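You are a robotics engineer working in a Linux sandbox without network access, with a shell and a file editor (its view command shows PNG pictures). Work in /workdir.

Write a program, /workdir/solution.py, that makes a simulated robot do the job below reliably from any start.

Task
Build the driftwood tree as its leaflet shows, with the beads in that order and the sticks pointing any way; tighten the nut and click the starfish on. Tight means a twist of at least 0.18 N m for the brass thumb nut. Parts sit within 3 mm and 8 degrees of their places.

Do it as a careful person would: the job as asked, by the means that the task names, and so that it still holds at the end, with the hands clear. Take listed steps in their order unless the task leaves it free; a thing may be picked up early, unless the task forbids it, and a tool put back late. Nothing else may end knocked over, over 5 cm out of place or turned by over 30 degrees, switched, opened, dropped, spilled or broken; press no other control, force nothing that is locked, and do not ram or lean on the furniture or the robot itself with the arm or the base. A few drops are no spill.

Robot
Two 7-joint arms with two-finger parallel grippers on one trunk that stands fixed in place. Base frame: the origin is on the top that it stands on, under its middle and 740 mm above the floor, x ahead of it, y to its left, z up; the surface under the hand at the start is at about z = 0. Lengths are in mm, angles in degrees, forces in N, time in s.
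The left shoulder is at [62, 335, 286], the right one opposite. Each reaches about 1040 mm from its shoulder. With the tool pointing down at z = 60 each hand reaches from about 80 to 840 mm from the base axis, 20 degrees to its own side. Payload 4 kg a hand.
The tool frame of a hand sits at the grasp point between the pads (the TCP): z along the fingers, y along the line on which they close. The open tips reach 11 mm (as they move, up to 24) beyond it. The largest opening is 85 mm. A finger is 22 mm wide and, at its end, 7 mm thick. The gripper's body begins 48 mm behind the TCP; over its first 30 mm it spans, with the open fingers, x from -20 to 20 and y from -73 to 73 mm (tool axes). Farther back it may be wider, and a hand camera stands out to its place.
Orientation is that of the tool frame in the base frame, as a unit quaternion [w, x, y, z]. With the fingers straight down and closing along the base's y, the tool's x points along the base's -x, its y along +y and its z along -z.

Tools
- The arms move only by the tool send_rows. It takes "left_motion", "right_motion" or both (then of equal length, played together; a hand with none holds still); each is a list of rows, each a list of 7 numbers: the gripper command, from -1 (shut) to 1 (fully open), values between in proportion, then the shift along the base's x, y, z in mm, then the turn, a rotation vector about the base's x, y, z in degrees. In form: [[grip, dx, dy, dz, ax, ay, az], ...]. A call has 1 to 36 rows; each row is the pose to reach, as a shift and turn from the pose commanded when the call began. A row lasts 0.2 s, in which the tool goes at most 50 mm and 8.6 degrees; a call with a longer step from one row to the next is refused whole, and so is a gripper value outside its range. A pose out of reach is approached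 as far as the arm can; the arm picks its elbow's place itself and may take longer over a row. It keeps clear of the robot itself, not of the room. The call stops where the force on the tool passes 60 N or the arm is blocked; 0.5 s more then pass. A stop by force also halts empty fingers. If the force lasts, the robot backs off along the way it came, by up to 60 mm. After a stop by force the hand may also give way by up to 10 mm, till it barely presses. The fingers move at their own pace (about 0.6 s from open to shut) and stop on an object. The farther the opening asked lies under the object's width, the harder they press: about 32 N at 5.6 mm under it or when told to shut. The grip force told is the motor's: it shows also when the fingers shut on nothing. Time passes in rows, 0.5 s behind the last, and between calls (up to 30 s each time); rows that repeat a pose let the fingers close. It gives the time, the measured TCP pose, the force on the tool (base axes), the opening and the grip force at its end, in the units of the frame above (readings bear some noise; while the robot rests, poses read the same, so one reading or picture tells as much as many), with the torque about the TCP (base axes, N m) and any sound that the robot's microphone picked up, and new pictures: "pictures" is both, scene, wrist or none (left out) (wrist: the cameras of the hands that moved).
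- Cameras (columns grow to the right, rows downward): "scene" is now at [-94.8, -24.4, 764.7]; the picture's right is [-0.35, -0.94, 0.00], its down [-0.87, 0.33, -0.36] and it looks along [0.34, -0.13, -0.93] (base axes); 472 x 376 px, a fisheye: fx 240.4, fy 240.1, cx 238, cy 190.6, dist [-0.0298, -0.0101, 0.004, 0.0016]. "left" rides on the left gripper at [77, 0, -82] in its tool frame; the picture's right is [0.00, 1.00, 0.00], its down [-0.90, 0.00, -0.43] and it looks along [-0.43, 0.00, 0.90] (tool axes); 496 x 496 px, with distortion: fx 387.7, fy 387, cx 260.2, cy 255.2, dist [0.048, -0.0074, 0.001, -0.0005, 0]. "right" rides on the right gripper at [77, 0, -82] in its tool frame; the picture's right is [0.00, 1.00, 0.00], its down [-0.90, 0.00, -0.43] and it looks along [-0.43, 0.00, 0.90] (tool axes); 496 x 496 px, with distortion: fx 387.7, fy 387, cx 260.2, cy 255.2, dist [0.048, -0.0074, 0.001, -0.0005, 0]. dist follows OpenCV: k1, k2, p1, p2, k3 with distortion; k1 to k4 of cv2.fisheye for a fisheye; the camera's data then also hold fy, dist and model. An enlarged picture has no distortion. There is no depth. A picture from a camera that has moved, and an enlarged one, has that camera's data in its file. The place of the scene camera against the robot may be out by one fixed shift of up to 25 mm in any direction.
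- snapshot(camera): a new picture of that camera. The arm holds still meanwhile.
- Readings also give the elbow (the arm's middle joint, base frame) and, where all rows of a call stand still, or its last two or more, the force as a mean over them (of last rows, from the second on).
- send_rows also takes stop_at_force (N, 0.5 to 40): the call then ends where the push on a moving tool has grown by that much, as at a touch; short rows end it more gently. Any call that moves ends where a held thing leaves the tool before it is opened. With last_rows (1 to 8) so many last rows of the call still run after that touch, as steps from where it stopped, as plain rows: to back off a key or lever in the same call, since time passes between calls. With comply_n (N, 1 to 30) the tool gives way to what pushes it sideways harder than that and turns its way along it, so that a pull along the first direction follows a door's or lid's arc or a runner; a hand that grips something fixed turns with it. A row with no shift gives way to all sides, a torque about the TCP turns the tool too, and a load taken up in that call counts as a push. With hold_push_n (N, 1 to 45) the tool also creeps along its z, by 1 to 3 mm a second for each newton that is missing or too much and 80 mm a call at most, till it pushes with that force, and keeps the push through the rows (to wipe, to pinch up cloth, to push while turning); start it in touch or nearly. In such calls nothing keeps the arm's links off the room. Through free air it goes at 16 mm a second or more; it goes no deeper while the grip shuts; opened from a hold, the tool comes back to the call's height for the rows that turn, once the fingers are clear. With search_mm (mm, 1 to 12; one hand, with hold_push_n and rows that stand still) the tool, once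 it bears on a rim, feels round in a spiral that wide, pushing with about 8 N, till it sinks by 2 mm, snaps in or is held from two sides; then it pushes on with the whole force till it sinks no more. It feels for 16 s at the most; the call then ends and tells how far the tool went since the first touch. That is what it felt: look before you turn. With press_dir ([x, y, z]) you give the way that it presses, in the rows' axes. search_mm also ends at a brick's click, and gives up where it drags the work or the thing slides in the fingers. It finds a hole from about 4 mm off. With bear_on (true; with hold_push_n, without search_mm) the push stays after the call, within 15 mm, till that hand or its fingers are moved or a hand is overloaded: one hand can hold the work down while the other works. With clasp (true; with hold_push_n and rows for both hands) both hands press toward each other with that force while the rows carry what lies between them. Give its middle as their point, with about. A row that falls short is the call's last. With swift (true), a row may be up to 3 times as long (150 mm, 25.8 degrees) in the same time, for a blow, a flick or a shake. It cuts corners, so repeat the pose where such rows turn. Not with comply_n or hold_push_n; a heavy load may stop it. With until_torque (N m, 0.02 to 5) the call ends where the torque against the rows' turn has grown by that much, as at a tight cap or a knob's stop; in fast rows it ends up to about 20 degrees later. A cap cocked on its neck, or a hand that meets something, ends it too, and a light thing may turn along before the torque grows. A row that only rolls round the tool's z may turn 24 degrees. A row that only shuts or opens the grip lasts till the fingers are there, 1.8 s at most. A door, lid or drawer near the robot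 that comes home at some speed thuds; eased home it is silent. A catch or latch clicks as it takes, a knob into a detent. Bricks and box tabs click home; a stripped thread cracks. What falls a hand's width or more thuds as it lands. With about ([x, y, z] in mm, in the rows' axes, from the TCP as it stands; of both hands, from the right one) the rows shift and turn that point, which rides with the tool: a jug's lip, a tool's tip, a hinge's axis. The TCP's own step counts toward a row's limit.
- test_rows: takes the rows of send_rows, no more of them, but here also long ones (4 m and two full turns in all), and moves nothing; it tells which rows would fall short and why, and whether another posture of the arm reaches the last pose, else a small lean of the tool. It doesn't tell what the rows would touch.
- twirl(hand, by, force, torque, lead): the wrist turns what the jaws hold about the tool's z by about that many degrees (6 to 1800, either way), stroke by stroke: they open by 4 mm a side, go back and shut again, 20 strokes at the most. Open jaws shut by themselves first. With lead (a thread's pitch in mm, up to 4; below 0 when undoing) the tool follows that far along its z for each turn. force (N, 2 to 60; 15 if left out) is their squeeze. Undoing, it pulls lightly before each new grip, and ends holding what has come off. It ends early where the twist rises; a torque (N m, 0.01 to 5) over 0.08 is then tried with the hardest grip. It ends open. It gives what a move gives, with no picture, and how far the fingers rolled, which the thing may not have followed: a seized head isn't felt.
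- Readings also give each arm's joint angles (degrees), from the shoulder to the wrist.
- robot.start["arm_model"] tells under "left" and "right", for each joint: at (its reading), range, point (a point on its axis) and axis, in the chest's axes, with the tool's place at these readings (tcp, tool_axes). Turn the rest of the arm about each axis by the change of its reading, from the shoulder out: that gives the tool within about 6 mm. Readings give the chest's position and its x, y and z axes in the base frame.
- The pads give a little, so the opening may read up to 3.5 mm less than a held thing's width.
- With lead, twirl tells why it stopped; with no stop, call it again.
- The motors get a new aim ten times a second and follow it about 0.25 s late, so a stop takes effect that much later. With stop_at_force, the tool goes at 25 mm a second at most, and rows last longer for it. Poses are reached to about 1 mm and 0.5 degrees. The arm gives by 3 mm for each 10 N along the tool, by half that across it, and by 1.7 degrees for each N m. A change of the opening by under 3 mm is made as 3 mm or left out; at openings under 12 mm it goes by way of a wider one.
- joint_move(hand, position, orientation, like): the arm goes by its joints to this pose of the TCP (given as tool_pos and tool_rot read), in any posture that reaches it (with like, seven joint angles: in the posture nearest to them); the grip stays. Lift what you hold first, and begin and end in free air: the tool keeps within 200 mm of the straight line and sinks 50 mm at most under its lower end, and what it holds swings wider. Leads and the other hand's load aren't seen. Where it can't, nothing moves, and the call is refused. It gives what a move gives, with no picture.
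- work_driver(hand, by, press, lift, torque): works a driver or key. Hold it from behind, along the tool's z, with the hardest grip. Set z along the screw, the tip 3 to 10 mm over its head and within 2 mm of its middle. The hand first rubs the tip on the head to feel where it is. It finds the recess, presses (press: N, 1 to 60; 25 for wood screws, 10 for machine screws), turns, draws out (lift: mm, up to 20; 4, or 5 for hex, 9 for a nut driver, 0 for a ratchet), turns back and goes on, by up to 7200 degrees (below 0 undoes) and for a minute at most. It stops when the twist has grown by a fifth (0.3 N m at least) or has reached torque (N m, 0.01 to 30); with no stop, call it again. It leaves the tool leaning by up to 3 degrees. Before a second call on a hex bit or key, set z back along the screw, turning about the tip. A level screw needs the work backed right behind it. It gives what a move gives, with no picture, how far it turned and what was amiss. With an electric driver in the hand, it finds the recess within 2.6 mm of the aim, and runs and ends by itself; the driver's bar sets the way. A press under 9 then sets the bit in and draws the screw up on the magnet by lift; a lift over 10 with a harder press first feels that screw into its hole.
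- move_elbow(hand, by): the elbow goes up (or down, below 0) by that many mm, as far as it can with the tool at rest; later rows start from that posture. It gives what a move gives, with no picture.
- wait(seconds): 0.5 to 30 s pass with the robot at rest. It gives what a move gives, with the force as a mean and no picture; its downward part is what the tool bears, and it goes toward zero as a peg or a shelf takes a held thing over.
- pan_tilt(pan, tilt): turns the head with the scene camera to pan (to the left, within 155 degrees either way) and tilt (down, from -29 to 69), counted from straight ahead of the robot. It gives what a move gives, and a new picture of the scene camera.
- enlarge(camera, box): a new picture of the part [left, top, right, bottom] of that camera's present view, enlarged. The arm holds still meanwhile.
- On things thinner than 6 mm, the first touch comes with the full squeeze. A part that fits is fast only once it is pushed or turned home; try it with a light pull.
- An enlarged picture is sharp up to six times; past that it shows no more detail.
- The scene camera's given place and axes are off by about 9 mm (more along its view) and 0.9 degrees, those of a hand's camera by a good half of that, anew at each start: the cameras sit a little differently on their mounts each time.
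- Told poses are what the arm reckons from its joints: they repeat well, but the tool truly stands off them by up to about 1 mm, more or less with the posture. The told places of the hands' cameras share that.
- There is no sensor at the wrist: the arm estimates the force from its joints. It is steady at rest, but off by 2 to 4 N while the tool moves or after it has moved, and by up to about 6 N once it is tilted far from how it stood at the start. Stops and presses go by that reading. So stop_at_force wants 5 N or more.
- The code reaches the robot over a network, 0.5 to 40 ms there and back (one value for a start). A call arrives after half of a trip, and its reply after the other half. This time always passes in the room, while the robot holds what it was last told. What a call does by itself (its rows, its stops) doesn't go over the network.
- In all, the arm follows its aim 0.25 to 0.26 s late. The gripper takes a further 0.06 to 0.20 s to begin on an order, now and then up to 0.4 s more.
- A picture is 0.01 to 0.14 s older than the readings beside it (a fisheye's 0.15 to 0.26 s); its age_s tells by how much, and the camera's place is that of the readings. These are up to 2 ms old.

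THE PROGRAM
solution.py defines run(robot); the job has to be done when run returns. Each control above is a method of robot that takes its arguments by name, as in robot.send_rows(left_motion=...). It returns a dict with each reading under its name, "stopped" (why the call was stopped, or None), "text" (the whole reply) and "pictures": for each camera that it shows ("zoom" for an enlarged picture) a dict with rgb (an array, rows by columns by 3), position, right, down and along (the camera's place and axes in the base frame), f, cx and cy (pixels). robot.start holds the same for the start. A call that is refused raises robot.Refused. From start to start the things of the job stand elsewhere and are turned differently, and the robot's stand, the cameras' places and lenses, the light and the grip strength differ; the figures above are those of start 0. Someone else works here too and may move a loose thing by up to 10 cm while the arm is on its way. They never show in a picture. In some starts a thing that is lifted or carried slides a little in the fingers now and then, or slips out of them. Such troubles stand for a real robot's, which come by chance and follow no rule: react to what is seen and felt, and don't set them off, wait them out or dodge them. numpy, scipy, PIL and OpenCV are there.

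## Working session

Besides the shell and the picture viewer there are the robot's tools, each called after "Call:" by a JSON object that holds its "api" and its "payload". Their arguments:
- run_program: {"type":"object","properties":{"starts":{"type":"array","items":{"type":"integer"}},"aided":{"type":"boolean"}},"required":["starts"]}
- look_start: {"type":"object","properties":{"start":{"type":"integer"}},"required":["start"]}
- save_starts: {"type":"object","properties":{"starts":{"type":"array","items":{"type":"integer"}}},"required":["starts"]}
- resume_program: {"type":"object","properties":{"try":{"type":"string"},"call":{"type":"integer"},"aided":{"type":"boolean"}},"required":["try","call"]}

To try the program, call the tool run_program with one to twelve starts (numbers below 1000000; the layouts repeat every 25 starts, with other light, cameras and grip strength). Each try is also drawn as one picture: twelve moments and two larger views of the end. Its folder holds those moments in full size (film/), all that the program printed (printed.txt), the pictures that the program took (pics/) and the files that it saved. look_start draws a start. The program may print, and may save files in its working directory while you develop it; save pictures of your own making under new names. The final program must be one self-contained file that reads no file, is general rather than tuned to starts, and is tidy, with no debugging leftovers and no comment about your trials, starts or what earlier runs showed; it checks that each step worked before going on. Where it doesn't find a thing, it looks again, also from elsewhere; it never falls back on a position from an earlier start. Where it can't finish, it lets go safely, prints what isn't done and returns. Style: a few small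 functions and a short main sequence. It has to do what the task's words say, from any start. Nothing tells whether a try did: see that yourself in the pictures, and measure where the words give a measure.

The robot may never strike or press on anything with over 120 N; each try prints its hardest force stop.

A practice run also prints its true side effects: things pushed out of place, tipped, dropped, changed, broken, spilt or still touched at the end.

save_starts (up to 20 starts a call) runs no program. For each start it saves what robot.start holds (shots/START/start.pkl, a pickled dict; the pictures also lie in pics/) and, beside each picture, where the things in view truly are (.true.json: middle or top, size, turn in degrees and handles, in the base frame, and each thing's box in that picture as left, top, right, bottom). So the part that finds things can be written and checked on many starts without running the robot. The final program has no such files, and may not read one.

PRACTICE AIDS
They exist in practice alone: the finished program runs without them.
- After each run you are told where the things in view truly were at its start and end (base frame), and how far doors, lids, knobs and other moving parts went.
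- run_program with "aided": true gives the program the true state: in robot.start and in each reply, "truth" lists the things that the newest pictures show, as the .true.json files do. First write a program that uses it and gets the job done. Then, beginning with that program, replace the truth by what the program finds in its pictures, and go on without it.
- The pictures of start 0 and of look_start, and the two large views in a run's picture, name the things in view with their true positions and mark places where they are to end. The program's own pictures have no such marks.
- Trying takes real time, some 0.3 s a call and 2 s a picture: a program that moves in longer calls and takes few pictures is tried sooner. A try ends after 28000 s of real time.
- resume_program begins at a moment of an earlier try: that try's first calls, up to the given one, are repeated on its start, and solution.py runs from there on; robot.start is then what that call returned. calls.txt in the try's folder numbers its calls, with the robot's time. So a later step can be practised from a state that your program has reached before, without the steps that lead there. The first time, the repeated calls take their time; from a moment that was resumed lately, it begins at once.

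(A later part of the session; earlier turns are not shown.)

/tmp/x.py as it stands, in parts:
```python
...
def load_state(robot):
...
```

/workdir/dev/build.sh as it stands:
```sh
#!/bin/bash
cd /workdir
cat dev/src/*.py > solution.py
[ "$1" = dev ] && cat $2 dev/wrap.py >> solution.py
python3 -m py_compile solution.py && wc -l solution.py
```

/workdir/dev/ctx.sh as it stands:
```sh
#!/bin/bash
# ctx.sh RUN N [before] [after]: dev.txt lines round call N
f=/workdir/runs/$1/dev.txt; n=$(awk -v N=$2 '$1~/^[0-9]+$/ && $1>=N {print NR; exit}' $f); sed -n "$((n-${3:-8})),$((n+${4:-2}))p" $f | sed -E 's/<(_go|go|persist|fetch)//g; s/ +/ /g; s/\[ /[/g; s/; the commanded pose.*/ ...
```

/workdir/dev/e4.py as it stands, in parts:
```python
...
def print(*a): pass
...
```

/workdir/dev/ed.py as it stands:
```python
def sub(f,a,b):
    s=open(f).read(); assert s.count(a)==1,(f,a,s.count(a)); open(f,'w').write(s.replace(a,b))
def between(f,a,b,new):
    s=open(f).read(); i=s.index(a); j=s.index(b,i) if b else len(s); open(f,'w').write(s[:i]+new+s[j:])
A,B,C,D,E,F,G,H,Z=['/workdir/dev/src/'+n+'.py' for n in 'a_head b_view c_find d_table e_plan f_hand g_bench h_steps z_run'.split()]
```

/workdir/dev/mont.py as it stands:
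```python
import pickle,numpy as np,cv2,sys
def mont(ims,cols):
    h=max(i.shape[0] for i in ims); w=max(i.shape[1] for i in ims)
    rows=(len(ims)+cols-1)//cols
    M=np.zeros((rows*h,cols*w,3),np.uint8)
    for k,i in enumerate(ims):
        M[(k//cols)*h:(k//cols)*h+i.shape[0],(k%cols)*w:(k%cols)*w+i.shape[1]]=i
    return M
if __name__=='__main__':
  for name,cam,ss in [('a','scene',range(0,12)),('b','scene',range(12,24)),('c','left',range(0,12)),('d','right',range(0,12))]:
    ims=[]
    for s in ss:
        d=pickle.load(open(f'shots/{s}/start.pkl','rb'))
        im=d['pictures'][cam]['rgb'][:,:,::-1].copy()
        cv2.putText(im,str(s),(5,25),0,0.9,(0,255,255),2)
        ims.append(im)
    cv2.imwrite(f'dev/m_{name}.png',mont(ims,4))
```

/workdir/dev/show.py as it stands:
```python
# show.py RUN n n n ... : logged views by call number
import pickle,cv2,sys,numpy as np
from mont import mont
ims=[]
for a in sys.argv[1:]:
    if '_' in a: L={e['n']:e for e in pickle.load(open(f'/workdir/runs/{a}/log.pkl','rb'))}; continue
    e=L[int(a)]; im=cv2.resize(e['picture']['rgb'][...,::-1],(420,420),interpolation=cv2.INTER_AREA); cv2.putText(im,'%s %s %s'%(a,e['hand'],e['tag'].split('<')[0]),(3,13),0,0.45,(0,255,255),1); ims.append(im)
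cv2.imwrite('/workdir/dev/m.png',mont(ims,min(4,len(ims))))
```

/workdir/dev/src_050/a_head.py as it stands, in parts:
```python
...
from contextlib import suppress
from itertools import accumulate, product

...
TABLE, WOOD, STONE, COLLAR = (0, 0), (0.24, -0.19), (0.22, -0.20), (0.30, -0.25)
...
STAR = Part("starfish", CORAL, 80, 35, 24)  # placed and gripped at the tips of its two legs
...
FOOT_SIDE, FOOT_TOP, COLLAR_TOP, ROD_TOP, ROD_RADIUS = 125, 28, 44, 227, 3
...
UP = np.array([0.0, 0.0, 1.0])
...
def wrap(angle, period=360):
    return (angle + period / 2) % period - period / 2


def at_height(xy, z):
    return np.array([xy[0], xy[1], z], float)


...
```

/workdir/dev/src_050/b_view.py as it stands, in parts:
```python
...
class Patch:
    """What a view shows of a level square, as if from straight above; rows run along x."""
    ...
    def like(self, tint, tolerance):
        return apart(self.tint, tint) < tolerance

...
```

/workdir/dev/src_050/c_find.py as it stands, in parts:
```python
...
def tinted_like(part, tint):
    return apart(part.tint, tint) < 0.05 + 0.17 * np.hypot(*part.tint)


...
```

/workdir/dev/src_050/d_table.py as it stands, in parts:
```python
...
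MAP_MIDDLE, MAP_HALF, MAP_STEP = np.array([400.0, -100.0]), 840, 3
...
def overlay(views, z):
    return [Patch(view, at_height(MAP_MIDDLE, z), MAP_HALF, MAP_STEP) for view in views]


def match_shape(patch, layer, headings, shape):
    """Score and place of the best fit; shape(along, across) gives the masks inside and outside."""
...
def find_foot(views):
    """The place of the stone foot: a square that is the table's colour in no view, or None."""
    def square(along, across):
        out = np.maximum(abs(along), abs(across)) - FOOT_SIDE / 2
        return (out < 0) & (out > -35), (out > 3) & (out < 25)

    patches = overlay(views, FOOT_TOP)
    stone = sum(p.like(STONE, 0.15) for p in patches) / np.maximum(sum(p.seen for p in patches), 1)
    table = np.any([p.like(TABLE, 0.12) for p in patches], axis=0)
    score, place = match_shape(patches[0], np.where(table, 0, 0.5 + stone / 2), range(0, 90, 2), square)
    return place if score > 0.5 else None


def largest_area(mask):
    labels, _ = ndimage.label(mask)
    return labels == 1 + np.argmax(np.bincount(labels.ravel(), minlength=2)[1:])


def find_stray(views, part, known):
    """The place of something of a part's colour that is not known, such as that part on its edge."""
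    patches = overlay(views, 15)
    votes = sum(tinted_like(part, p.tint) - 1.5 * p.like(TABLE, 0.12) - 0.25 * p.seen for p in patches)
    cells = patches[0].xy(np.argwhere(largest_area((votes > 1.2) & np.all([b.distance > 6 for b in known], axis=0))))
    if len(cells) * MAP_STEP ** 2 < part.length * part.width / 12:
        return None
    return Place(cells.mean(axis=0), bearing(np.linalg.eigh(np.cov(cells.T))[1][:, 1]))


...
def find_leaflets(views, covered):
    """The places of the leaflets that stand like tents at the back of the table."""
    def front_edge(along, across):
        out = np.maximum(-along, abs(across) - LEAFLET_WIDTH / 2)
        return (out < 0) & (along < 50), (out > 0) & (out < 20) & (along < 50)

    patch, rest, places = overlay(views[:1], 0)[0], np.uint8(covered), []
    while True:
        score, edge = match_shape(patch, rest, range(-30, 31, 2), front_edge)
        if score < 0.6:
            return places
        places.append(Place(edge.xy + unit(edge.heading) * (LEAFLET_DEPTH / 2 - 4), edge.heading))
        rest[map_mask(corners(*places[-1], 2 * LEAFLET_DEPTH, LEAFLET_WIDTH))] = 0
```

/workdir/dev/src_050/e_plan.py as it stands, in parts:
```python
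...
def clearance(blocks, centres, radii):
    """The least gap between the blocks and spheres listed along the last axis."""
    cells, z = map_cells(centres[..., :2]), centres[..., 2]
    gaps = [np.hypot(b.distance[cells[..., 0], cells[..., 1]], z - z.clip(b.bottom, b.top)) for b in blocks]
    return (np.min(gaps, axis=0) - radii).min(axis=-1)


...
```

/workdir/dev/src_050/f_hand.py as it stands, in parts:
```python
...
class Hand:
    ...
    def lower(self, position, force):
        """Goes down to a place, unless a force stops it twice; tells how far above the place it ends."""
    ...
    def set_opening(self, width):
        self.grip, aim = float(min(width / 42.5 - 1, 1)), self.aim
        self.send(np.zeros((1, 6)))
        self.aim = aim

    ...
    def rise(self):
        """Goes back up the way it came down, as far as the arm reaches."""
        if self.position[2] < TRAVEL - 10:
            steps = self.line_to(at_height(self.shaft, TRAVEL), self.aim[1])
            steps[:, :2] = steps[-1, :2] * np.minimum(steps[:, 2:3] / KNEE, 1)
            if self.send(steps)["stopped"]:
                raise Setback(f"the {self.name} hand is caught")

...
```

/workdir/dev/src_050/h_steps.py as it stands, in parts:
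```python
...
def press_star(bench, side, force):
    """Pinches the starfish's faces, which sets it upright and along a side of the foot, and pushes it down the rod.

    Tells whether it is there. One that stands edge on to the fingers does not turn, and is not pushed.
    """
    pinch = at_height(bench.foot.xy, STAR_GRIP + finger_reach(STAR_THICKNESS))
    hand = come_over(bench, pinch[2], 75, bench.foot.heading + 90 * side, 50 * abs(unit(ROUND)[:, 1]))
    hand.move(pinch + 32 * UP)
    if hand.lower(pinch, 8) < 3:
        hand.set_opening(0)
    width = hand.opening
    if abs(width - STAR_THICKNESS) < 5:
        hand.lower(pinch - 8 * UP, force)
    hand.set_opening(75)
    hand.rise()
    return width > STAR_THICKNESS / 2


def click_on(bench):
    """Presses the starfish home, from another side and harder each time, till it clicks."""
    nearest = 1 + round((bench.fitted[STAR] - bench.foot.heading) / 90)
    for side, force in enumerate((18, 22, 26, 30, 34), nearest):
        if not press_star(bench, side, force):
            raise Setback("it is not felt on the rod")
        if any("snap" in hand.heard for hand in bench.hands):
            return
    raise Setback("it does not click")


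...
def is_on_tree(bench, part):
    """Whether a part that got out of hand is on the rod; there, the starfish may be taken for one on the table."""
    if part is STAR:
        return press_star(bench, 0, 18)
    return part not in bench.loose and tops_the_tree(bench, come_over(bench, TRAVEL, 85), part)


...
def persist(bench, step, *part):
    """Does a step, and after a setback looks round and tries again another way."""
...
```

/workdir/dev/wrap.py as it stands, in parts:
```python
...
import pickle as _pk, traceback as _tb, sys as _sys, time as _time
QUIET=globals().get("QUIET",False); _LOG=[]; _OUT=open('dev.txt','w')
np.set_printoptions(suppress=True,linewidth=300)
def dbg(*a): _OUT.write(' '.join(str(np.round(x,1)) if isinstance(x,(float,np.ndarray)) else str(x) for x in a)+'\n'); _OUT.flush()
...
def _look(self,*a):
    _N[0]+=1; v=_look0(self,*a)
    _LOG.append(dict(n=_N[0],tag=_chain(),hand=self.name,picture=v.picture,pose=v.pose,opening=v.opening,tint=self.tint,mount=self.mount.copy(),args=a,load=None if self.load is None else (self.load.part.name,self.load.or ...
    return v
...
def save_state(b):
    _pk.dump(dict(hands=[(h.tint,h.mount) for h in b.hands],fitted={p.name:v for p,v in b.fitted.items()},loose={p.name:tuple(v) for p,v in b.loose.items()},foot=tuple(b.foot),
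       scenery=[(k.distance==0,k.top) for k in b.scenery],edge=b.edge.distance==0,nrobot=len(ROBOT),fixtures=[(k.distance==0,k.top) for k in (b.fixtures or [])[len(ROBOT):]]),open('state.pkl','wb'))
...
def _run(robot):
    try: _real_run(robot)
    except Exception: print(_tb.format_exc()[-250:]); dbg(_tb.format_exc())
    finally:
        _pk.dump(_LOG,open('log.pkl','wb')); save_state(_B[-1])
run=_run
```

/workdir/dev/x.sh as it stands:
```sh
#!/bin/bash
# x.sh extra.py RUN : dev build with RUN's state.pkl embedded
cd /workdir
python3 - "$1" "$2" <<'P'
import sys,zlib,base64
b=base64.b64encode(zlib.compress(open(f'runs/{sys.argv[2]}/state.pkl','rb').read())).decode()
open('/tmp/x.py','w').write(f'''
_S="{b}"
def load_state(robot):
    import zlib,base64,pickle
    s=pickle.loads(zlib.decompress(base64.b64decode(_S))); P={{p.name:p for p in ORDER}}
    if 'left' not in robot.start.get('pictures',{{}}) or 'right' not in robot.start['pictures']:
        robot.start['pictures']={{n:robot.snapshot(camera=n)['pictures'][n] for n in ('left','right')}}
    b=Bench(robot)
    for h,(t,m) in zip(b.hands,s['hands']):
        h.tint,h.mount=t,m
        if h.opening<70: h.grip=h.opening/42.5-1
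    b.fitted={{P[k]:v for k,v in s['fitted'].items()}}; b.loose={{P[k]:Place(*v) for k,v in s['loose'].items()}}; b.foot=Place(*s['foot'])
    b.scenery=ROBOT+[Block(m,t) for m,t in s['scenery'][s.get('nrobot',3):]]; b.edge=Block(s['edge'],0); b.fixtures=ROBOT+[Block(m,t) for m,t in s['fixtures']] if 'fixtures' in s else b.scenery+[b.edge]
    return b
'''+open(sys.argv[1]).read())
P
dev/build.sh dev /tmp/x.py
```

```bash
cd /workdir; cat > dev/edit1.py <<'E'
from ed import *
sub(A,'from itertools','from functools import reduce\nfrom itertools')
sub(E,'''    gaps = [np.hypot(b.distance[cells[..., 0], cells[..., 1]], z - z.clip(b.bottom, b.top)) for b in blocks]
    return (np.min(gaps, axis=0) - radii).min(axis=-1)''','''    gaps = (np.hypot(b.distance[cells[..., 0], cells[..., 1]], z - z.clip(b.bottom, b.top)) for b in blocks)
    return (reduce(np.minimum, gaps) - radii).min(axis=-1)''')
sub(D,'''    return [Patch(view, at_height(MAP_MIDDLE, z), MAP_HALF, MAP_STEP) for view in views]''','''    """One by one, what the views show of the whole map at a height."""
    return (Patch(view, at_height(MAP_MIDDLE, z), MAP_HALF, MAP_STEP) for view in views)''')
between(D,'    patches = overlay(views, FOOT_TOP)','    return place if score > 0.5','''    stone, table, seen = sum(np.uint8([p.like(STONE, 0.15), p.like(TABLE, 0.12), p.seen])
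                             for p in overlay(views, FOOT_TOP))
    likely = np.where(table, 0, 0.5 + stone / np.maximum(seen, 1) / 2)
    score, place = match_shape(next(overlay(views, FOOT_TOP)), likely, range(0, 90, 2), square)
''')
between(D,'    patches = overlay(views, 15)','    if len(cells)','''    votes = sum(tinted_like(part, p.tint) - 1.5 * p.like(TABLE, 0.12) - 0.25 * p.seen for p in overlay(views, 15))
    unknown = np.all([block.distance > 6 for block in known], axis=0)
    cells = MAP_MIDDLE - MAP_HALF + MAP_STEP * np.argwhere(largest_area((votes > 1.2) & unknown))
''')
sub(D,'overlay(views[:1], 0)[0]','next(overlay(views, 0))')
sub(H,'hand.lower(pinch - 8 * UP, force)','hand.lower(pinch - 22 * UP, force)')
s=open('/workdir/dev/wrap.py').read()
s=s.replace("_LOG=[]; ","_LOG=open('log.pkls','wb'); ").replace("    _LOG.append(dict(","    _pk.dump(dict(").replace("self.load.point)))","self.load.point)),_LOG)").replace("_pk.dump(_LOG,open('log.pkl','wb')); ","_LOG.close(); dbg('rss',__import__('resource').getrusage(0).ru_maxrss//1024); ")
open('/workdir/dev/wrap.py','w').write(s)
E
python3 dev/edit1.py; cat > dev/pack.py <<'E'
# pack.py RUNPREFIX: log.pkls (stream) -> log.pkl (list)
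import pickle,glob,sys,os
for f in glob.glob(f'/workdir/runs/{sys.argv[1]}*/log.pkls'):
    L=[]; h=open(f,'rb')
    try:
        while True: L.append(pickle.load(h))
    except Exception: pass
    pickle.dump(L,open(f[:-1],'wb')); os.remove(f)
E
python3 dev/t_mem.py; cat > dev/e_click.py <<'E'
def run(robot):
    b=load_state(robot); b.fitted.setdefault(STAR,300)
    for h in b.hands:
        if h.position[2] < 340: h.set_opening(75); h.rise()
    try: click_on(b)
    except Setback as e: print('Stopped',e)
    persist(b,withdraw); save_state(b)
E
dev/x.sh dev/e_click.py 050_start602; grep -m1 -B3 "come_over<press_star" runs/050_start602/dev.txt | cut -c1-60
```

```text
base rss 111
take_stock now 41 peak 66 MB 7.2s
Place(xy=array([ 194.60315427, -409.77282086]), heading=86) 13
take_stock now 41 peak 107 MB 16.2s
Place(xy=array([ 194.60315427, -409.77282086]), heading=86) 13
stray now 41 peak 109 MB 1.9s
detour now 41 peak 60 MB 2.7s
lay now 41 peak 70 MB 6.5s
2.921959083022989 1.3332012756260443
hop now 42 peak 67 MB 0.2s
nudge now 41 peak 65 MB 13.7s
1326 solution.py
   stance right cost 0.3 head 136.0 tilt 0 [315.2 -26.9 274.
480 l hop<swing<park<go<_go t 963.8 [329.9 560.2 459.5] w 63
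481 r hop<swing<go<_go<come_over t 967.9 [315.1 -27.1 359.9]
482 r set_opening<come_over<press_star<g<click_on t 969.0 [3
```

Call:
{"api": "resume_program", "payload": {"try": "050_start602", "call": 480}}

```text
start 602: the program ran to its end; ended at 985 s after 14 calls; force stops 0; side effects: none; picture: runs/051_start602/film.png
truly, at the start (base frame, mm): stone foot middle [315.0, -27.0, 114.0], turned -49.0 degrees; longest driftwood stick middle [508.0, 240.0, 8.0], turned 163.0 degrees; long driftwood stick middle [294.0, -342.0, 8.0], turned 102.0 degrees; longish driftwood stick middle [277.0, 289.0, 8.0], turned -4.0 degrees; white sea glass bead middle [472.0, -298.0, 6.0], turned -178.0 degrees; shortish driftwood stick middle [142.0, -27.0, 8.0], turned -88.0 degrees; brown sea glass bead middle [558.0, -348.0, 6.0], turned 103.0 degrees; short driftwood stick middle [468.0, 98.0, 8.0], turned -73.0 degrees; teal sea glass bead middle [400.0, -341.0, 6.0], turned -145.0 degrees; shortest driftwood stick middle [159.0, 151.0, 8.0], turned -64.0 degrees; starfish topper middle [427.0, -230.0, 8.0], turned -120.0 degrees; driftwood tree leaflet middle [631.0, -63.0, 133.0], turned -90.0 degrees
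truly, at the end (base frame, mm): stone foot middle [315.0, -27.0, 114.0], turned -49.0 degrees; longest driftwood stick middle [315.0, -27.0, 52.0], turned -45.0 degrees; long driftwood stick middle [315.0, -28.0, 80.0], turned 135.0 degrees; longish driftwood stick middle [315.0, -27.0, 108.0], turned 135.0 degrees; shortish driftwood stick middle [314.0, -28.0, 136.0], turned 135.0 degrees; short driftwood stick middle [314.0, -28.0, 164.0], turned -120.0 degrees; shortest driftwood stick middle [316.0, -28.0, 192.0], turned -46.0 degrees; starfish topper middle [315.0, -27.0, 247.0], turned -44.0 degrees; palm trunk middle [260.0, 495.0, 37.0], turned -90.0 degrees; keeper cottage middle [270.0, 585.0, 19.0], turned -90.0 degrees
```

```bash
cd /workdir; grep "press_star" runs/051_start602/dev.txt | sed -E 's/<[a-z_<]*//; s/ +/ /g; s/q \[[^]]*\]//' | cut -c1-150; tail -1 runs/051_start602/dev.txt;  W=140 dev/ctx.sh 050_start611 224 5 1;  W=140 dev/ctx.sh 050_start611 424 3 0; W=140 dev/ctx.sh 050_start624 463 3 0;  W=140 dev/ctx.sh 050_start606 185 3 0; cd dev; python3 show.py 050_start611 220 424 050_start624 463 050_start606 185
```

```text
3 l set_opening t 970.2 [315.2 -26.6 359.6] w 75.6 F [-0.4 -0.9 -0.9]  
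4 l move t 971.1 [315.1 -27.1 305.7] w 75.6 F [-1. -0.5 -0.1]  
5 l lower t 972.9 [315.2 -27. 273.6] w 75.6 F [-1.4 -1.7 -0.1]  
6 l set_opening t 974.3 [315.1 -26.9 273.6] w 9.2 F [-1.3 -1.6 0. ]  
7 l lower t 975.5 [315.2 -26.7 272.3] w 9.2 F [-2.2 -0.3 -0.1]  heard: snap | stopped in row 1 (left hand): the force on the tool changed by as much a
8 l lower t 976.8 [315.2 -26.6 272.2] w 9.2 F [-1.8 -0.8 0.2]  stopped in row 1 (left hand): the force on the tool changed by as much as was asked; th
9 l set_opening t 978.5 [315.4 -26.7 272.2] w 75.2 F [-1.1 -1.4 -0.1]  
10 l rise t 979.6 [314.8 -26.8 360. ] w 75.2 F [-0.1 -0.7 0.2]  
 press_star True
rss 162
217 r move<pick<thread<fit [279.6 99.9 175.7] w 84.8 F [-0.1 -1. 0.5] q [31 38 -48 93 28 59 23] 
219 r move<pick<thread<fit [279.9 98.7 70.7] w 84.8 F [1.9 -0.5 -0.7] q [35 46 -40 100 36 44 17] 
221 r set_opening<pick<thread<fit [279.9 98.3 70.7] w 42.0 F [1.2 -0.5 -1.1] q [35 46 -40 100 36 44 17] 
222 r move<pick<thread<fit [284.3 109. 47. ] w 42.0 F [0.2 -1.1 0.8] q [37 49 -38 99 38 42 16] 
223 r lower<pick<thread<fit [283.6 108.4 25.4] w 42.0 F [1.3 -2.4 -0.7] q [38 50 -36 100 39 40 15] 
224 r set_opening<pick<thread<fit [283.5 108.5 25.5] w 0.0 F [1.8 -2.3 -0.3] q [38 50 -36 100 39 40 15] 
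 SETBACK the fingers did not close on it
422 l set_opening<pick<thread<fit [402.6 242.9 359.9] w 85.2 F [-1.4 0.3 -0.4] q [-32 30 -30 82 -26 102 126] 
423 l move<pick<thread<fit [401.9 242.2 174.6] w 85.2 F [-1.6 0.4 0.4] q [-30 44 -26 96 -20 77 138] 
 SETBACK it is not where it was
425 l set_opening<let_go<free_hands<recover [402.7 242.5 174.5] w 85.2 F [-2. 0.1 0.1] q [-30 44 -26 96 -20 77 138] 
461 l set_opening<pick<thread<fit [269.8 335. 359.6] w 85.1 F [1.1 0.2 1.2] q [-80 38 -81 98 -6 100 116] 
462 l move<pick<thread<fit [269.9 335. 174.4] w 85.1 F [2.3 -0.1 0.6] q [-72 55 -66 113 10 75 119] 
 SETBACK it is not where it was
464 l set_opening<let_go<free_hands<recover [269.7 335.2 174.9] w 85.1 F [2.3 0.1 0.9] q [-72 54 -66 114 10 75 119] 
182 r move<pick<thread<fit [133.5 136.6 175.2] w 84.7 F [-0.8 0.3 0. ] q [54 41 -46 86 27 70 138] 
184 r move<pick<thread<fit [130.5 134.8 70. ] w 84.7 F [-0.4 -0.4 0.5] q [56 48 -40 94 33 56 134] 
 SETBACK it is not where it was
186 r set_opening<let_go<free_hands<recover [130.7 134.7 70.5] w 84.7 F [-0.3 0. 0.6] q [56 48 -40 94 33 56 134] 
```

View /workdir/dev/m.png

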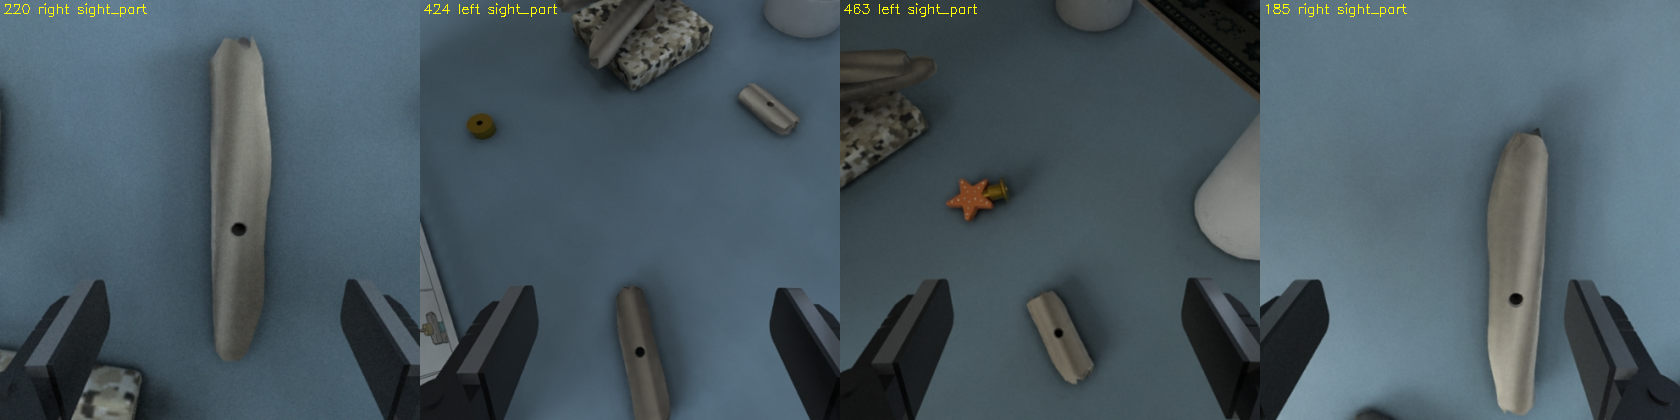

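```bash
cd /workdir; cat > dev/edit1.py <<'E'
from ed import *
sub(H,'enumerate((18, 22, 26, 30, 34), nearest)','enumerate((20, 20, 32, 32), nearest)')
sub(H,'press_star(bench, 0, 18)','press_star(bench, 0, 20)')
sub(H,'"""Presses the starfish home, from another side and harder each time, till it clicks."""','"""Presses the starfish home till it clicks: along either side of the foot, lightly and then harder."""')
E
python3 dev/edit1.py; dev/build.sh dev; rm -rf dev/src_052; cp -r dev/src dev/src_052
cat > dev/check.py <<'E'
# check.py RUNPREFIX : per run: snaps, pinch widths, tight stops, setbacks, rss
import glob,sys,re
for f in sorted(glob.glob(f'/workdir/runs/{sys.argv[1]}*/dev.txt')):
    t=open(f).read(); L=t.split('\n')
    print(f.split('/')[-2][9:],'snaps',t.count('heard: snap'),'presses',t.count('    press_star'),'tight',sum('torque asked' in l for l in [l for l in L if ' twirl' in l][-2:]),'slips',t.count('slipped'),'setbacks',t.count('SETBACK'),*re.findall(r'rss \d+',t))
E
```

```text
1305 solution.py
```

Call:
{"api": "run_program", "payload": {"starts": [702,704,705,711,712,715,717,718,720,721,722,724]}}

```text
start 702: the program ran to its end; ended at 988 s after 491 calls; force stops 0; side effects: none; picture: runs/052_start702/film.png
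truly, at the start (base frame, mm): stone foot middle [315.0, -27.0, 114.0], turned -49.0 degrees; longest driftwood stick middle [508.0, 240.0, 8.0], turned 163.0 degrees; green sea glass bead middle [152.0, -332.0, 6.0], turned -167.0 degrees; long driftwood stick middle [294.0, -342.0, 8.0], turned 102.0 degrees; longish driftwood stick middle [277.0, 289.0, 8.0], turned -4.0 degrees; white sea glass bead middle [472.0, -298.0, 6.0], turned -178.0 degrees; shortish driftwood stick middle [142.0, -27.0, 8.0], turned -88.0 degrees; brown sea glass bead middle [558.0, -348.0, 6.0], turned 103.0 degrees; short driftwood stick middle [468.0, 98.0, 8.0], turned -73.0 degrees; teal sea glass bead middle [400.0, -341.0, 6.0], turned -145.0 degrees; shortest driftwood stick middle [159.0, 151.0, 8.0], turned -64.0 degrees; starfish topper middle [427.0, -230.0, 8.0], turned -120.0 degrees; driftwood tree leaflet middle [631.0, -63.0, 133.0], turned -90.0 degrees
truly, at the end (base frame, mm): stone foot middle [315.0, -27.0, 114.0], turned -49.0 degrees; longest driftwood stick middle [314.0, -27.0, 52.0], turned -45.0 degrees; long driftwood stick middle [316.0, -27.0, 80.0], turned 135.0 degrees; longish driftwood stick middle [314.0, -26.0, 108.0], turned 135.0 degrees; shortish driftwood stick middle [314.0, -27.0, 136.0], turned 134.0 degrees; short driftwood stick middle [314.0, -28.0, 164.0], turned -121.0 degrees; shortest driftwood stick middle [316.0, -28.0, 192.0], turned -47.0 degrees; brass thumb nut middle [315.0, -27.0, 205.0], turned 13.0 degrees; starfish topper middle [315.0, -27.0, 247.0], turned -49.0 degrees; palm trunk middle [260.0, 495.0, 37.0], turned -90.0 degrees; keeper cottage middle [270.0, 585.0, 19.0], turned -90.0 degrees

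start 704: the program ran to its end; ended at 994 s after 482 calls; force stops 0; side effects: none; picture: runs/052_start704/film.png
truly, at the start (base frame, mm): stone foot middle [345.0, -49.0, 114.0], turned -99.0 degrees; longest driftwood stick middle [438.0, 344.0, 8.0], turned 98.0 degrees; green sea glass bead middle [471.0, -136.0, 6.0], turned -92.0 degrees; long driftwood stick middle [214.0, -206.0, 8.0], turned 88.0 degrees; blue sea glass bead middle [446.0, -212.0, 6.0], turned -137.0 degrees; longish driftwood stick middle [236.0, 201.0, 8.0], turned 108.0 degrees; shortish driftwood stick middle [335.0, -209.0, 8.0], turned -30.0 degrees; brown sea glass bead middle [484.0, -260.0, 6.0], turned 92.0 degrees; short driftwood stick middle [331.0, 242.0, 8.0], turned -119.0 degrees; teal sea glass bead middle [418.0, 86.0, 6.0], turned 148.0 degrees; shortest driftwood stick middle [323.0, 377.0, 8.0], turned -161.0 degrees; brass thumb nut middle [489.0, 145.0, 6.0], turned -5.0 degrees; starfish topper middle [341.0, 110.0, 8.0], turned 158.0 degrees; driftwood tree leaflet middle [631.0, 10.0, 133.0], turned -90.0 degrees; palm trunk middle [260.0, 485.0, 37.0], turned -90.0 degrees; palm crown middle [445.0, 519.0, 15.0], turned -90.0 degrees
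truly, at the end (base frame, mm): stone foot middle [345.0, -49.0, 114.0], turned -99.0 degrees; longest driftwood stick middle [345.0, -49.0, 52.0], turned 30.0 degrees; green sea glass bead middle [344.0, -49.0, 66.0], turned -62.0 degrees; long driftwood stick middle [344.0, -49.0, 80.0], turned 30.0 degrees; longish driftwood stick middle [344.0, -48.0, 108.0], turned 120.0 degrees; shortish driftwood stick middle [345.0, -48.0, 136.0], turned -31.0 degrees; short driftwood stick middle [343.0, -50.0, 164.0], turned -136.0 degrees; shortest driftwood stick middle [344.0, -50.0, 192.0], turned -136.0 degrees; brass thumb nut middle [345.0, -49.0, 205.0], turned -57.0 degrees; starfish topper middle [345.0, -49.0, 247.0], turned -8.0 degrees; palm trunk middle [260.0, 545.0, 37.0], turned -90.0 degrees; palm trunk middle [260.0, 485.0, 37.0], turned -90.0 degrees

start 705: the program ran to its end; ended at 978 s after 467 calls; force stops 0; side effects: none; picture: runs/052_start705/film.png
truly, at the start (base frame, mm): stone foot middle [343.0, -53.0, 114.0], turned 85.0 degrees; longest driftwood stick middle [394.0, 290.0, 8.0], turned -87.0 degrees; green sea glass bead middle [477.0, -117.0, 6.0], turned -69.0 degrees; long driftwood stick middle [208.0, 74.0, 8.0], turned -98.0 degrees; blue sea glass bead middle [147.0, -88.0, 6.0], turned 74.0 degrees; longish driftwood stick middle [250.0, 261.0, 8.0], turned 162.0 degrees; white sea glass bead middle [596.0, -268.0, 6.0], turned -60.0 degrees; shortish driftwood stick middle [185.0, -203.0, 8.0], turned 152.0 degrees; short driftwood stick middle [321.0, 130.0, 8.0], turned -173.0 degrees; teal sea glass bead middle [421.0, 69.0, 6.0], turned -156.0 degrees; shortest driftwood stick middle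 [204.0, 418.0, 8.0], turned 88.0 degrees; brass thumb nut middle [363.0, -165.0, 6.0], turned -172.0 degrees; starfish topper middle [484.0, 286.0, 8.0], turned 42.0 degrees; driftwood tree leaflet middle [630.0, -5.0, 133.0], turned -93.0 degrees
truly, at the end (base frame, mm): stone foot middle [343.0, -54.0, 114.0], turned 85.0 degrees; longest driftwood stick middle [343.0, -53.0, 52.0], turned -165.0 degrees; long driftwood stick middle [343.0, -54.0, 80.0], turned -165.0 degrees; longish driftwood stick middle [343.0, -53.0, 108.0], turned 150.0 degrees; shortish driftwood stick middle [344.0, -54.0, 136.0], turned 165.0 degrees; short driftwood stick middle [343.0, -53.0, 164.0], turned 150.0 degrees; shortest driftwood stick middle [344.0, -52.0, 192.0], turned 45.0 degrees; brass thumb nut middle [343.0, -54.0, 205.0], turned -179.0 degrees; starfish topper middle [343.0, -54.0, 247.0], turned 180.0 degrees; palm trunk middle [260.0, 545.0, 37.0], turned -90.0 degrees; palm trunk middle [260.0, 485.0, 37.0], turned -90.0 degrees; palm crown middle [350.0, 519.0, 15.0], turned -90.0 degrees

start 711: the program ran to its end; ended at 1218 s after 606 calls; force stops 0; side effects: none; picture: runs/052_start711/film.png
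truly, at the start (base frame, mm): stone foot middle [207.0, -71.0, 114.0], turned -84.0 degrees; longest driftwood stick middle [352.0, 19.0, 8.0], turned -91.0 degrees; green sea glass bead middle [397.0, -230.0, 6.0], turned -38.0 degrees; long driftwood stick middle [250.0, -281.0, 8.0], turned 112.0 degrees; longish driftwood stick middle [281.0, 100.0, 8.0], turned -72.0 degrees; white sea glass bead middle [419.0, -138.0, 6.0], turned -109.0 degrees; shortish driftwood stick middle [376.0, -428.0, 8.0], turned 4.0 degrees; brown sea glass bead middle [436.0, -362.0, 6.0], turned -36.0 degrees; short driftwood stick middle [397.0, 234.0, 8.0], turned 59.0 degrees; teal sea glass bead middle [362.0, -303.0, 6.0], turned -176.0 degrees; shortest driftwood stick middle [154.0, 103.0, 8.0], turned -87.0 degrees; brass thumb nut middle [428.0, -44.0, 6.0], turned 59.0 degrees; starfish topper middle [616.0, -311.0, 8.0], turned -4.0 degrees; driftwood tree leaflet middle [614.0, 33.0, 133.0], turned -93.0 degrees; palm crown middle [445.0, 419.0, 15.0], turned -90.0 degrees
truly, at the end (base frame, mm): stone foot middle [207.0, -71.0, 114.0], turned -84.0 degrees; longest driftwood stick middle [206.0, -71.0, 52.0], turned -149.0 degrees; long driftwood stick middle [208.0, -71.0, 80.0], turned 180.0 degrees; longish driftwood stick middle [206.0, -71.0, 108.0], turned 150.0 degrees; shortish driftwood stick middle [207.0, -70.0, 136.0], turned -29.0 degrees; short driftwood stick middle [208.0, -69.0, 164.0], turned 30.0 degrees; shortest driftwood stick middle [206.0, -71.0, 192.0], turned -151.0 degrees; brass thumb nut middle [207.0, -71.0, 205.0], turned 68.0 degrees; starfish topper middle [207.0, -71.0, 247.0], turned -84.0 degrees; keeper cottage middle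 [270.0, 535.0, 19.0], turned -90.0 degrees
70 joint_move was refused: it found no way there; nothing moved
228 it slipped out of the fingers
535 it slipped out of the fingers

start 712: the program ran to its end; ended at 1154 s after 559 calls; force stops 0; side effects: none; picture: runs/052_start712/film.png
truly, at the start (base frame, mm): stone foot middle [194.0, -411.0, 114.0], turned -4.0 degrees; longest driftwood stick middle [422.0, -101.0, 8.0], turned 65.0 degrees; green sea glass bead middle [505.0, -619.0, 6.0], turned 164.0 degrees; long driftwood stick middle [151.0, -658.0, 8.0], turned 68.0 degrees; blue sea glass bead middle [486.0, -461.0, 6.0], turned -50.0 degrees; longish driftwood stick middle [231.0, -155.0, 8.0], turned -92.0 degrees; white sea glass bead middle [362.0, -649.0, 6.0], turned 90.0 degrees; shortish driftwood stick middle [377.0, -528.0, 8.0], turned -64.0 degrees; short driftwood stick middle [224.0, -305.0, 8.0], turned 176.0 degrees; teal sea glass bead middle [584.0, -643.0, 6.0], turned -175.0 degrees; shortest driftwood stick middle [255.0, -3.0, 8.0], turned 52.0 degrees; starfish topper middle [400.0, -393.0, 8.0], turned 86.0 degrees; palm trunk middle [260.0, 85.0, 37.0], turned -90.0 degrees; palm crown middle [350.0, 119.0, 15.0], turned -90.0 degrees; palm crown middle [445.0, 119.0, 15.0], turned -90.0 degrees; palm trunk middle [260.0, 145.0, 37.0], turned -90.0 degrees
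truly, at the end (base frame, mm): stone foot middle [194.0, -411.0, 114.0], turned -4.0 degrees; longest driftwood stick middle [195.0, -411.0, 52.0], turned 121.0 degrees; long driftwood stick middle [194.0, -411.0, 80.0], turned -60.0 degrees; longish driftwood stick middle [194.0, -411.0, 108.0], turned 120.0 degrees; white sea glass bead middle [194.0, -411.0, 122.0], turned 142.0 degrees; shortish driftwood stick middle [194.0, -412.0, 136.0], turned -135.0 degrees; brown sea glass bead middle [194.0, -411.0, 150.0], turned 113.0 degrees; short driftwood stick middle [195.0, -411.0, 164.0], turned 60.0 degrees; teal sea glass bead middle [194.0, -411.0, 178.0], turned -128.0 degrees; shortest driftwood stick middle [195.0, -410.0, 192.0], turned 59.0 degrees; brass thumb nut middle [194.0, -411.0, 205.0], turned 15.0 degrees; starfish topper middle [194.0, -411.0, 247.0], turned 177.0 degrees
295 it is not where it was
473 it slipped out of the fingers

start 715: the program ran to its end; ended at 1030 s after 495 calls; force stops 0; side effects: none; picture: runs/052_start715/film.png
truly, at the start (base frame, mm): stone foot middle [391.0, -83.0, 114.0], turned 95.0 degrees; longest driftwood stick middle [439.0, 152.0, 8.0], turned -64.0 degrees; long driftwood stick middle [264.0, -125.0, 8.0], turned 76.0 degrees; longish driftwood stick middle [124.0, 12.0, 8.0], turned 90.0 degrees; white sea glass bead middle [505.0, -15.0, 6.0], turned -64.0 degrees; shortish driftwood stick middle [367.0, -347.0, 8.0], turned -18.0 degrees; short driftwood stick middle [335.0, 128.0, 8.0], turned -89.0 degrees; teal sea glass bead middle [498.0, -343.0, 6.0], turned -26.0 degrees; shortest driftwood stick middle [239.0, 217.0, 8.0], turned -11.0 degrees; brass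 thumb nut middle [286.0, 125.0, 6.0], turned -166.0 degrees; starfish topper middle [416.0, -225.0, 8.0], turned 154.0 degrees; driftwood tree leaflet middle [642.0, -42.0, 133.0], turned -90.0 degrees; palm crown middle [445.0, 469.0, 15.0], turned -90.0 degrees; palm trunk middle [260.0, 435.0, 37.0], turned -90.0 degrees; palm crown middle [350.0, 469.0, 15.0], turned -90.0 degrees; palm trunk middle [260.0, 495.0, 37.0], turned -90.0 degrees
truly, at the end (base frame, mm): stone foot middle [391.0, -83.0, 114.0], turned 95.0 degrees; longest driftwood stick middle [390.0, -83.0, 52.0], turned -60.0 degrees; long driftwood stick middle [391.0, -84.0, 80.0], turned 166.0 degrees; longish driftwood stick middle [392.0, -84.0, 108.0], turned -30.0 degrees; shortish driftwood stick middle [391.0, -84.0, 136.0], turned -135.0 degrees; short driftwood stick middle [389.0, -85.0, 164.0], turned -121.0 degrees; shortest driftwood stick middle [391.0, -82.0, 192.0], turned 59.0 degrees; brass thumb nut middle [391.0, -83.0, 205.0], turned 159.0 degrees; starfish topper middle [391.0, -83.0, 247.0], turned 0.0 degrees; palm trunk middle [260.0, 495.0, 37.0], turned -90.0 degrees; keeper cottage middle [270.0, 585.0, 19.0], turned -90.0 degrees

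start 717: the program ran to its end; ended at 1104 s after 546 calls; force stops 0; side effects: none; picture: runs/052_start717/film.png
truly, at the start (base frame, mm): stone foot middle [398.0, -440.0, 114.0], turned 30.0 degrees; longest driftwood stick middle [378.0, -191.0, 8.0], turned 92.0 degrees; green sea glass bead middle [479.0, -245.0, 6.0], turned -21.0 degrees; long driftwood stick middle [191.0, -590.0, 8.0], turned -139.0 degrees; blue sea glass bead middle [353.0, -699.0, 6.0], turned 99.0 degrees; longish driftwood stick middle [147.0, -105.0, 8.0], turned -103.0 degrees; shortish driftwood stick middle [203.0, -395.0, 8.0], turned 66.0 degrees; short driftwood stick middle [461.0, -141.0, 8.0], turned -87.0 degrees; teal sea glass bead middle [484.0, -639.0, 6.0], turned 42.0 degrees; shortest driftwood stick middle [162.0, -251.0, 8.0], turned -32.0 degrees; brass thumb nut middle [297.0, -247.0, 6.0], turned 3.0 degrees; starfish topper middle [380.0, -622.0, 8.0], turned -145.0 degrees; driftwood tree leaflet middle [621.0, -411.0, 133.0], turned -90.0 degrees; palm crown middle [445.0, 119.0, 15.0], turned -90.0 degrees; palm crown middle [350.0, 119.0, 15.0], turned -90.0 degrees; palm trunk middle [260.0, 85.0, 37.0], turned -90.0 degrees
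truly, at the end (base frame, mm): stone foot middle [399.0, -439.0, 114.0], turned 30.0 degrees; longest driftwood stick middle [399.0, -440.0, 52.0], turned 135.0 degrees; long driftwood stick middle [399.0, -439.0, 80.0], turned -119.0 degrees; longish driftwood stick middle [399.0, -440.0, 108.0], turned -121.0 degrees; shortish driftwood stick middle [400.0, -439.0, 136.0], turned -120.0 degrees; short driftwood stick middle [399.0, -440.0, 164.0], turned -90.0 degrees; shortest driftwood stick middle [398.0, -440.0, 192.0], turned -121.0 degrees; brass thumb nut middle [399.0, -439.0, 205.0], turned -35.0 degrees; starfish topper middle [399.0, -439.0, 247.0], turned 30.0 degrees
114 it is not where it was
295 it slipped out of the fingers

start 718: the program ran to its end; ended at 871 s after 415 calls; force stops 0; side effects: none; picture: runs/052_start718/film.png
truly, at the start (base frame, mm): stone foot middle [396.0, -15.0, 114.0], turned -37.0 degrees; longest driftwood stick middle [154.0, 122.0, 8.0], turned 178.0 degrees; green sea glass bead middle [169.0, -308.0, 6.0], turned -152.0 degrees; long driftwood stick middle [372.0, -164.0, 8.0], turned -10.0 degrees; blue sea glass bead middle [304.0, -280.0, 6.0], turned 114.0 degrees; longish driftwood stick middle [252.0, 247.0, 8.0], turned 162.0 degrees; white sea glass bead middle [363.0, -297.0, 6.0], turned -157.0 degrees; shortish driftwood stick middle [119.0, -204.0, 8.0], turned 79.0 degrees; brown sea glass bead middle [534.0, -277.0, 6.0], turned 115.0 degrees; short driftwood stick middle [388.0, 207.0, 8.0], turned 77.0 degrees; shortest driftwood stick middle [551.0, 333.0, 8.0], turned 107.0 degrees; brass thumb nut middle [471.0, 247.0, 6.0], turned 155.0 degrees; starfish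 topper middle [196.0, -23.0, 8.0], turned 142.0 degrees; driftwood tree leaflet middle [624.0, 28.0, 133.0], turned -92.0 degrees
truly, at the end (base frame, mm): stone foot middle [396.0, -15.0, 114.0], turned -37.0 degrees; longest driftwood stick middle [396.0, -15.0, 52.0], turned 121.0 degrees; long driftwood stick middle [395.0, -15.0, 80.0], turned -105.0 degrees; longish driftwood stick middle [395.0, -15.0, 108.0], turned 120.0 degrees; shortish driftwood stick middle [396.0, -15.0, 136.0], turned -75.0 degrees; short driftwood stick middle [396.0, -14.0, 164.0], turned 75.0 degrees; shortest driftwood stick middle [397.0, -14.0, 192.0], turned 60.0 degrees; brass thumb nut middle [396.0, -15.0, 205.0], turned 117.0 degrees; starfish topper middle [396.0, -15.0, 247.0], turned 144.0 degrees; palm trunk middle [260.0, 545.0, 37.0], turned -90.0 degrees; palm trunk middle [260.0, 485.0, 37.0], turned -90.0 degrees; palm crown middle [350.0, 519.0, 15.0], turned -90.0 degrees

start 720: the program ran to its end; ended at 992 s after 494 calls; force stops 0; side effects: none; picture: runs/052_start720/film.png
truly, at the start (base frame, mm): stone foot middle [350.0, -4.0, 114.0], turned 92.0 degrees; longest driftwood stick middle [421.0, 329.0, 8.0], turned 104.0 degrees; green sea glass bead middle [228.0, -272.0, 6.0], turned -105.0 degrees; long driftwood stick middle [268.0, -175.0, 8.0], turned -13.0 degrees; blue sea glass bead middle [446.0, -174.0, 6.0], turned -73.0 degrees; longish driftwood stick middle [327.0, 140.0, 8.0], turned 15.0 degrees; white sea glass bead middle [598.0, -209.0, 6.0], turned 49.0 degrees; shortish driftwood stick middle [171.0, 111.0, 8.0], turned -116.0 degrees; brown sea glass bead middle [514.0, -241.0, 6.0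], turned -150.0 degrees; short driftwood stick middle [187.0, 222.0, 8.0], turned 8.0 degrees; shortest driftwood stick middle [335.0, 356.0, 8.0], turned -68.0 degrees; brass thumb nut middle [446.0, 184.0, 6.0], turned 170.0 degrees; starfish topper middle [412.0, -269.0, 8.0], turned -38.0 degrees; driftwood tree leaflet middle [612.0, 70.0, 133.0], turned -82.0 degrees; palm trunk middle [260.0, 485.0, 37.0], turned -90.0 degrees; palm crown middle [445.0, 519.0, 15.0], turned -90.0 degrees
truly, at the end (base frame, mm): stone foot middle [350.0, -4.0, 114.0], turned 92.0 degrees; longest driftwood stick middle [349.0, -4.0, 52.0], turned -150.0 degrees; long driftwood stick middle [349.0, -3.0, 80.0], turned -29.0 degrees; longish driftwood stick middle [349.0, -3.0, 108.0], turned 120.0 degrees; shortish driftwood stick middle [350.0, -5.0, 136.0], turned -121.0 degrees; short driftwood stick middle [350.0, -3.0, 164.0], turned 60.0 degrees; shortest driftwood stick middle [350.0, -5.0, 192.0], turned -61.0 degrees; brass thumb nut middle [350.0, -4.0, 205.0], turned 129.0 degrees; starfish topper middle [350.0, -4.0, 247.0], turned 179.0 degrees; palm trunk middle [260.0, 545.0, 37.0], turned -90.0 degrees; palm trunk middle [260.0, 485.0, 37.0], turned -90.0 degrees; palm crown middle [350.0, 519.0, 15.0], turned -90.0 degrees
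367 the fingers did not close on it

start 721: the program ran to its end; ended at 1106 s after 547 calls; force stops 0; side effects: none; picture: runs/052_start721/film.png
truly, at the start (base frame, mm): stone foot middle [354.0, -92.0, 114.0], turned -87.0 degrees; longest driftwood stick middle [485.0, 134.0, 8.0], turned -89.0 degrees; green sea glass bead middle [472.0, -318.0, 6.0], turned 133.0 degrees; long driftwood stick middle [200.0, -238.0, 8.0], turned 129.0 degrees; blue sea glass bead middle [523.0, -388.0, 6.0], turned -66.0 degrees; longish driftwood stick middle [250.0, 104.0, 8.0], turned -48.0 degrees; shortish driftwood stick middle [471.0, -176.0, 8.0], turned -109.0 degrees; brown sea glass bead middle [394.0, -429.0, 6.0], turned 88.0 degrees; short driftwood stick middle [177.0, -92.0, 8.0], turned 159.0 degrees; teal sea glass bead middle [566.0, -454.0, 6.0], turned -115.0 degrees; shortest driftwood stick middle [265.0, 244.0, 8.0], turned -34.0 degrees; starfish topper middle [338.0, -359.0, 8.0], turned -23.0 degrees; driftwood tree leaflet middle [631.0, -90.0, 133.0], turned -90.0 degrees; palm crown middle [445.0, 419.0, 15.0], turned -90.0 degrees
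truly, at the end (base frame, mm): stone foot middle [354.0, -92.0, 114.0], turned -87.0 degrees; longest driftwood stick middle [354.0, -91.0, 52.0], turned -135.0 degrees; long driftwood stick middle [354.0, -91.0, 80.0], turned -135.0 degrees; longish driftwood stick middle [355.0, -91.0, 108.0], turned 45.0 degrees; shortish driftwood stick middle [355.0, -91.0, 136.0], turned -59.0 degrees; short driftwood stick middle [355.0, -92.0, 164.0], turned -60.0 degrees; shortest driftwood stick middle [355.0, -92.0, 192.0], turned -60.0 degrees; brass thumb nut middle [354.0, -92.0, 205.0], turned 144.0 degrees; starfish topper middle [354.0, -92.0, 247.0], turned 179.0 degrees; keeper cottage middle [270.0, 535.0, 19.0], turned -90.0 degrees
192 it slipped out of the fingers
438 it is not where it was

start 722: the program ran to its end; ended at 1040 s after 502 calls; force stops 0; side effects: none; picture: runs/052_start722/film.png
truly, at the start (base frame, mm): stone foot middle [276.0, 12.0, 114.0], turned -91.0 degrees; longest driftwood stick middle [426.0, 257.0, 8.0], turned 97.0 degrees; green sea glass bead middle [394.0, 51.0, 6.0], turned -165.0 degrees; long driftwood stick middle [219.0, -252.0, 8.0], turned 93.0 degrees; blue sea glass bead middle [431.0, -227.0, 6.0], turned -108.0 degrees; longish driftwood stick middle [279.0, 143.0, 8.0], turned 0.0 degrees; white sea glass bead middle [372.0, -186.0, 6.0], turned -144.0 degrees; shortish driftwood stick middle [149.0, -10.0, 8.0], turned 72.0 degrees; short driftwood stick middle [59.0, 149.0, 8.0], turned 139.0 degrees; teal sea glass bead middle [515.0, -291.0, 6.0], turned 149.0 degrees; shortest driftwood stick middle [214.0, 408.0, 8.0], turned -28.0 degrees; brass thumb nut middle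 [442.0, 54.0, 6.0], turned 85.0 degrees; starfish topper middle [359.0, -108.0, 8.0], turned -86.0 degrees; driftwood tree leaflet middle [572.0, 26.0, 133.0], turned -90.0 degrees
truly, at the end (base frame, mm): stone foot middle [276.0, 13.0, 114.0], turned -91.0 degrees; longest driftwood stick middle [276.0, 13.0, 52.0], turned 60.0 degrees; long driftwood stick middle [275.0, 13.0, 80.0], turned 45.0 degrees; longish driftwood stick middle [276.0, 13.0, 108.0], turned 59.0 degrees; shortish driftwood stick middle [275.0, 14.0, 136.0], turned -30.0 degrees; short driftwood stick middle [274.0, 12.0, 164.0], turned -135.0 degrees; shortest driftwood stick middle [277.0, 14.0, 192.0], turned 44.0 degrees; brass thumb nut middle [276.0, 13.0, 205.0], turned 50.0 degrees; starfish topper middle [276.0, 13.0, 247.0], turned -91.0 degrees; palm crown middle [300.0, 519.0, 15.0], turned -90.0 degrees

start 724: the program ran to its end; ended at 1124 s after 545 calls; force stops 0; side effects: none; picture: runs/052_start724/film.png
truly, at the start (base frame, mm): stone foot middle [342.0, 22.0, 114.0], turned -78.0 degrees; longest driftwood stick middle [420.0, 245.0, 8.0], turned -93.0 degrees; long driftwood stick middle [210.0, -24.0, 8.0], turned 96.0 degrees; blue sea glass bead middle [471.0, -347.0, 6.0], turned -2.0 degrees; longish driftwood stick middle [175.0, 218.0, 8.0], turned -109.0 degrees; white sea glass bead middle [387.0, -136.0, 6.0], turned -110.0 degrees; shortish driftwood stick middle [304.0, -136.0, 8.0], turned 83.0 degrees; brown sea glass bead middle [343.0, -304.0, 6.0], turned -55.0 degrees; short driftwood stick middle [357.0, 202.0, 8.0], turned -97.0 degrees; shortest driftwood stick middle [268.0, 326.0, 8.0], turned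 83.0 degrees; brass thumb nut middle [475.0, 156.0, 6.0], turned -157.0 degrees; starfish topper middle [267.0, 176.0, 8.0], turned 70.0 degrees; driftwood tree leaflet middle [636.0, 18.0, 133.0], turned -92.0 degrees; palm trunk middle [260.0, 485.0, 37.0], turned -90.0 degrees
truly, at the end (base frame, mm): stone foot middle [398.0, 38.0, 114.0], turned -77.0 degrees; longest driftwood stick middle [397.0, 38.0, 52.0], turned 0.0 degrees; long driftwood stick middle [398.0, 38.0, 80.0], turned 166.0 degrees; longish driftwood stick middle [398.0, 38.0, 108.0], turned -15.0 degrees; shortish driftwood stick middle [397.0, 37.0, 136.0], turned 121.0 degrees; short driftwood stick middle [397.0, 38.0, 164.0], turned -105.0 degrees; shortest driftwood stick middle [398.0, 40.0, 192.0], turned 120.0 degrees; brass thumb nut middle [398.0, 38.0, 205.0], turned 153.0 degrees; starfish topper middle [398.0, 38.0, 247.0], turned 105.0 degrees; palm trunk middle [260.0, 545.0, 37.0], turned -90.0 degrees; palm trunk middle [260.0, 485.0, 37.0], turned -90.0 degrees; palm crown middle [350.0, 519.0, 15.0], turned -90.0 degrees
34 the rod's tip is not where it was
```

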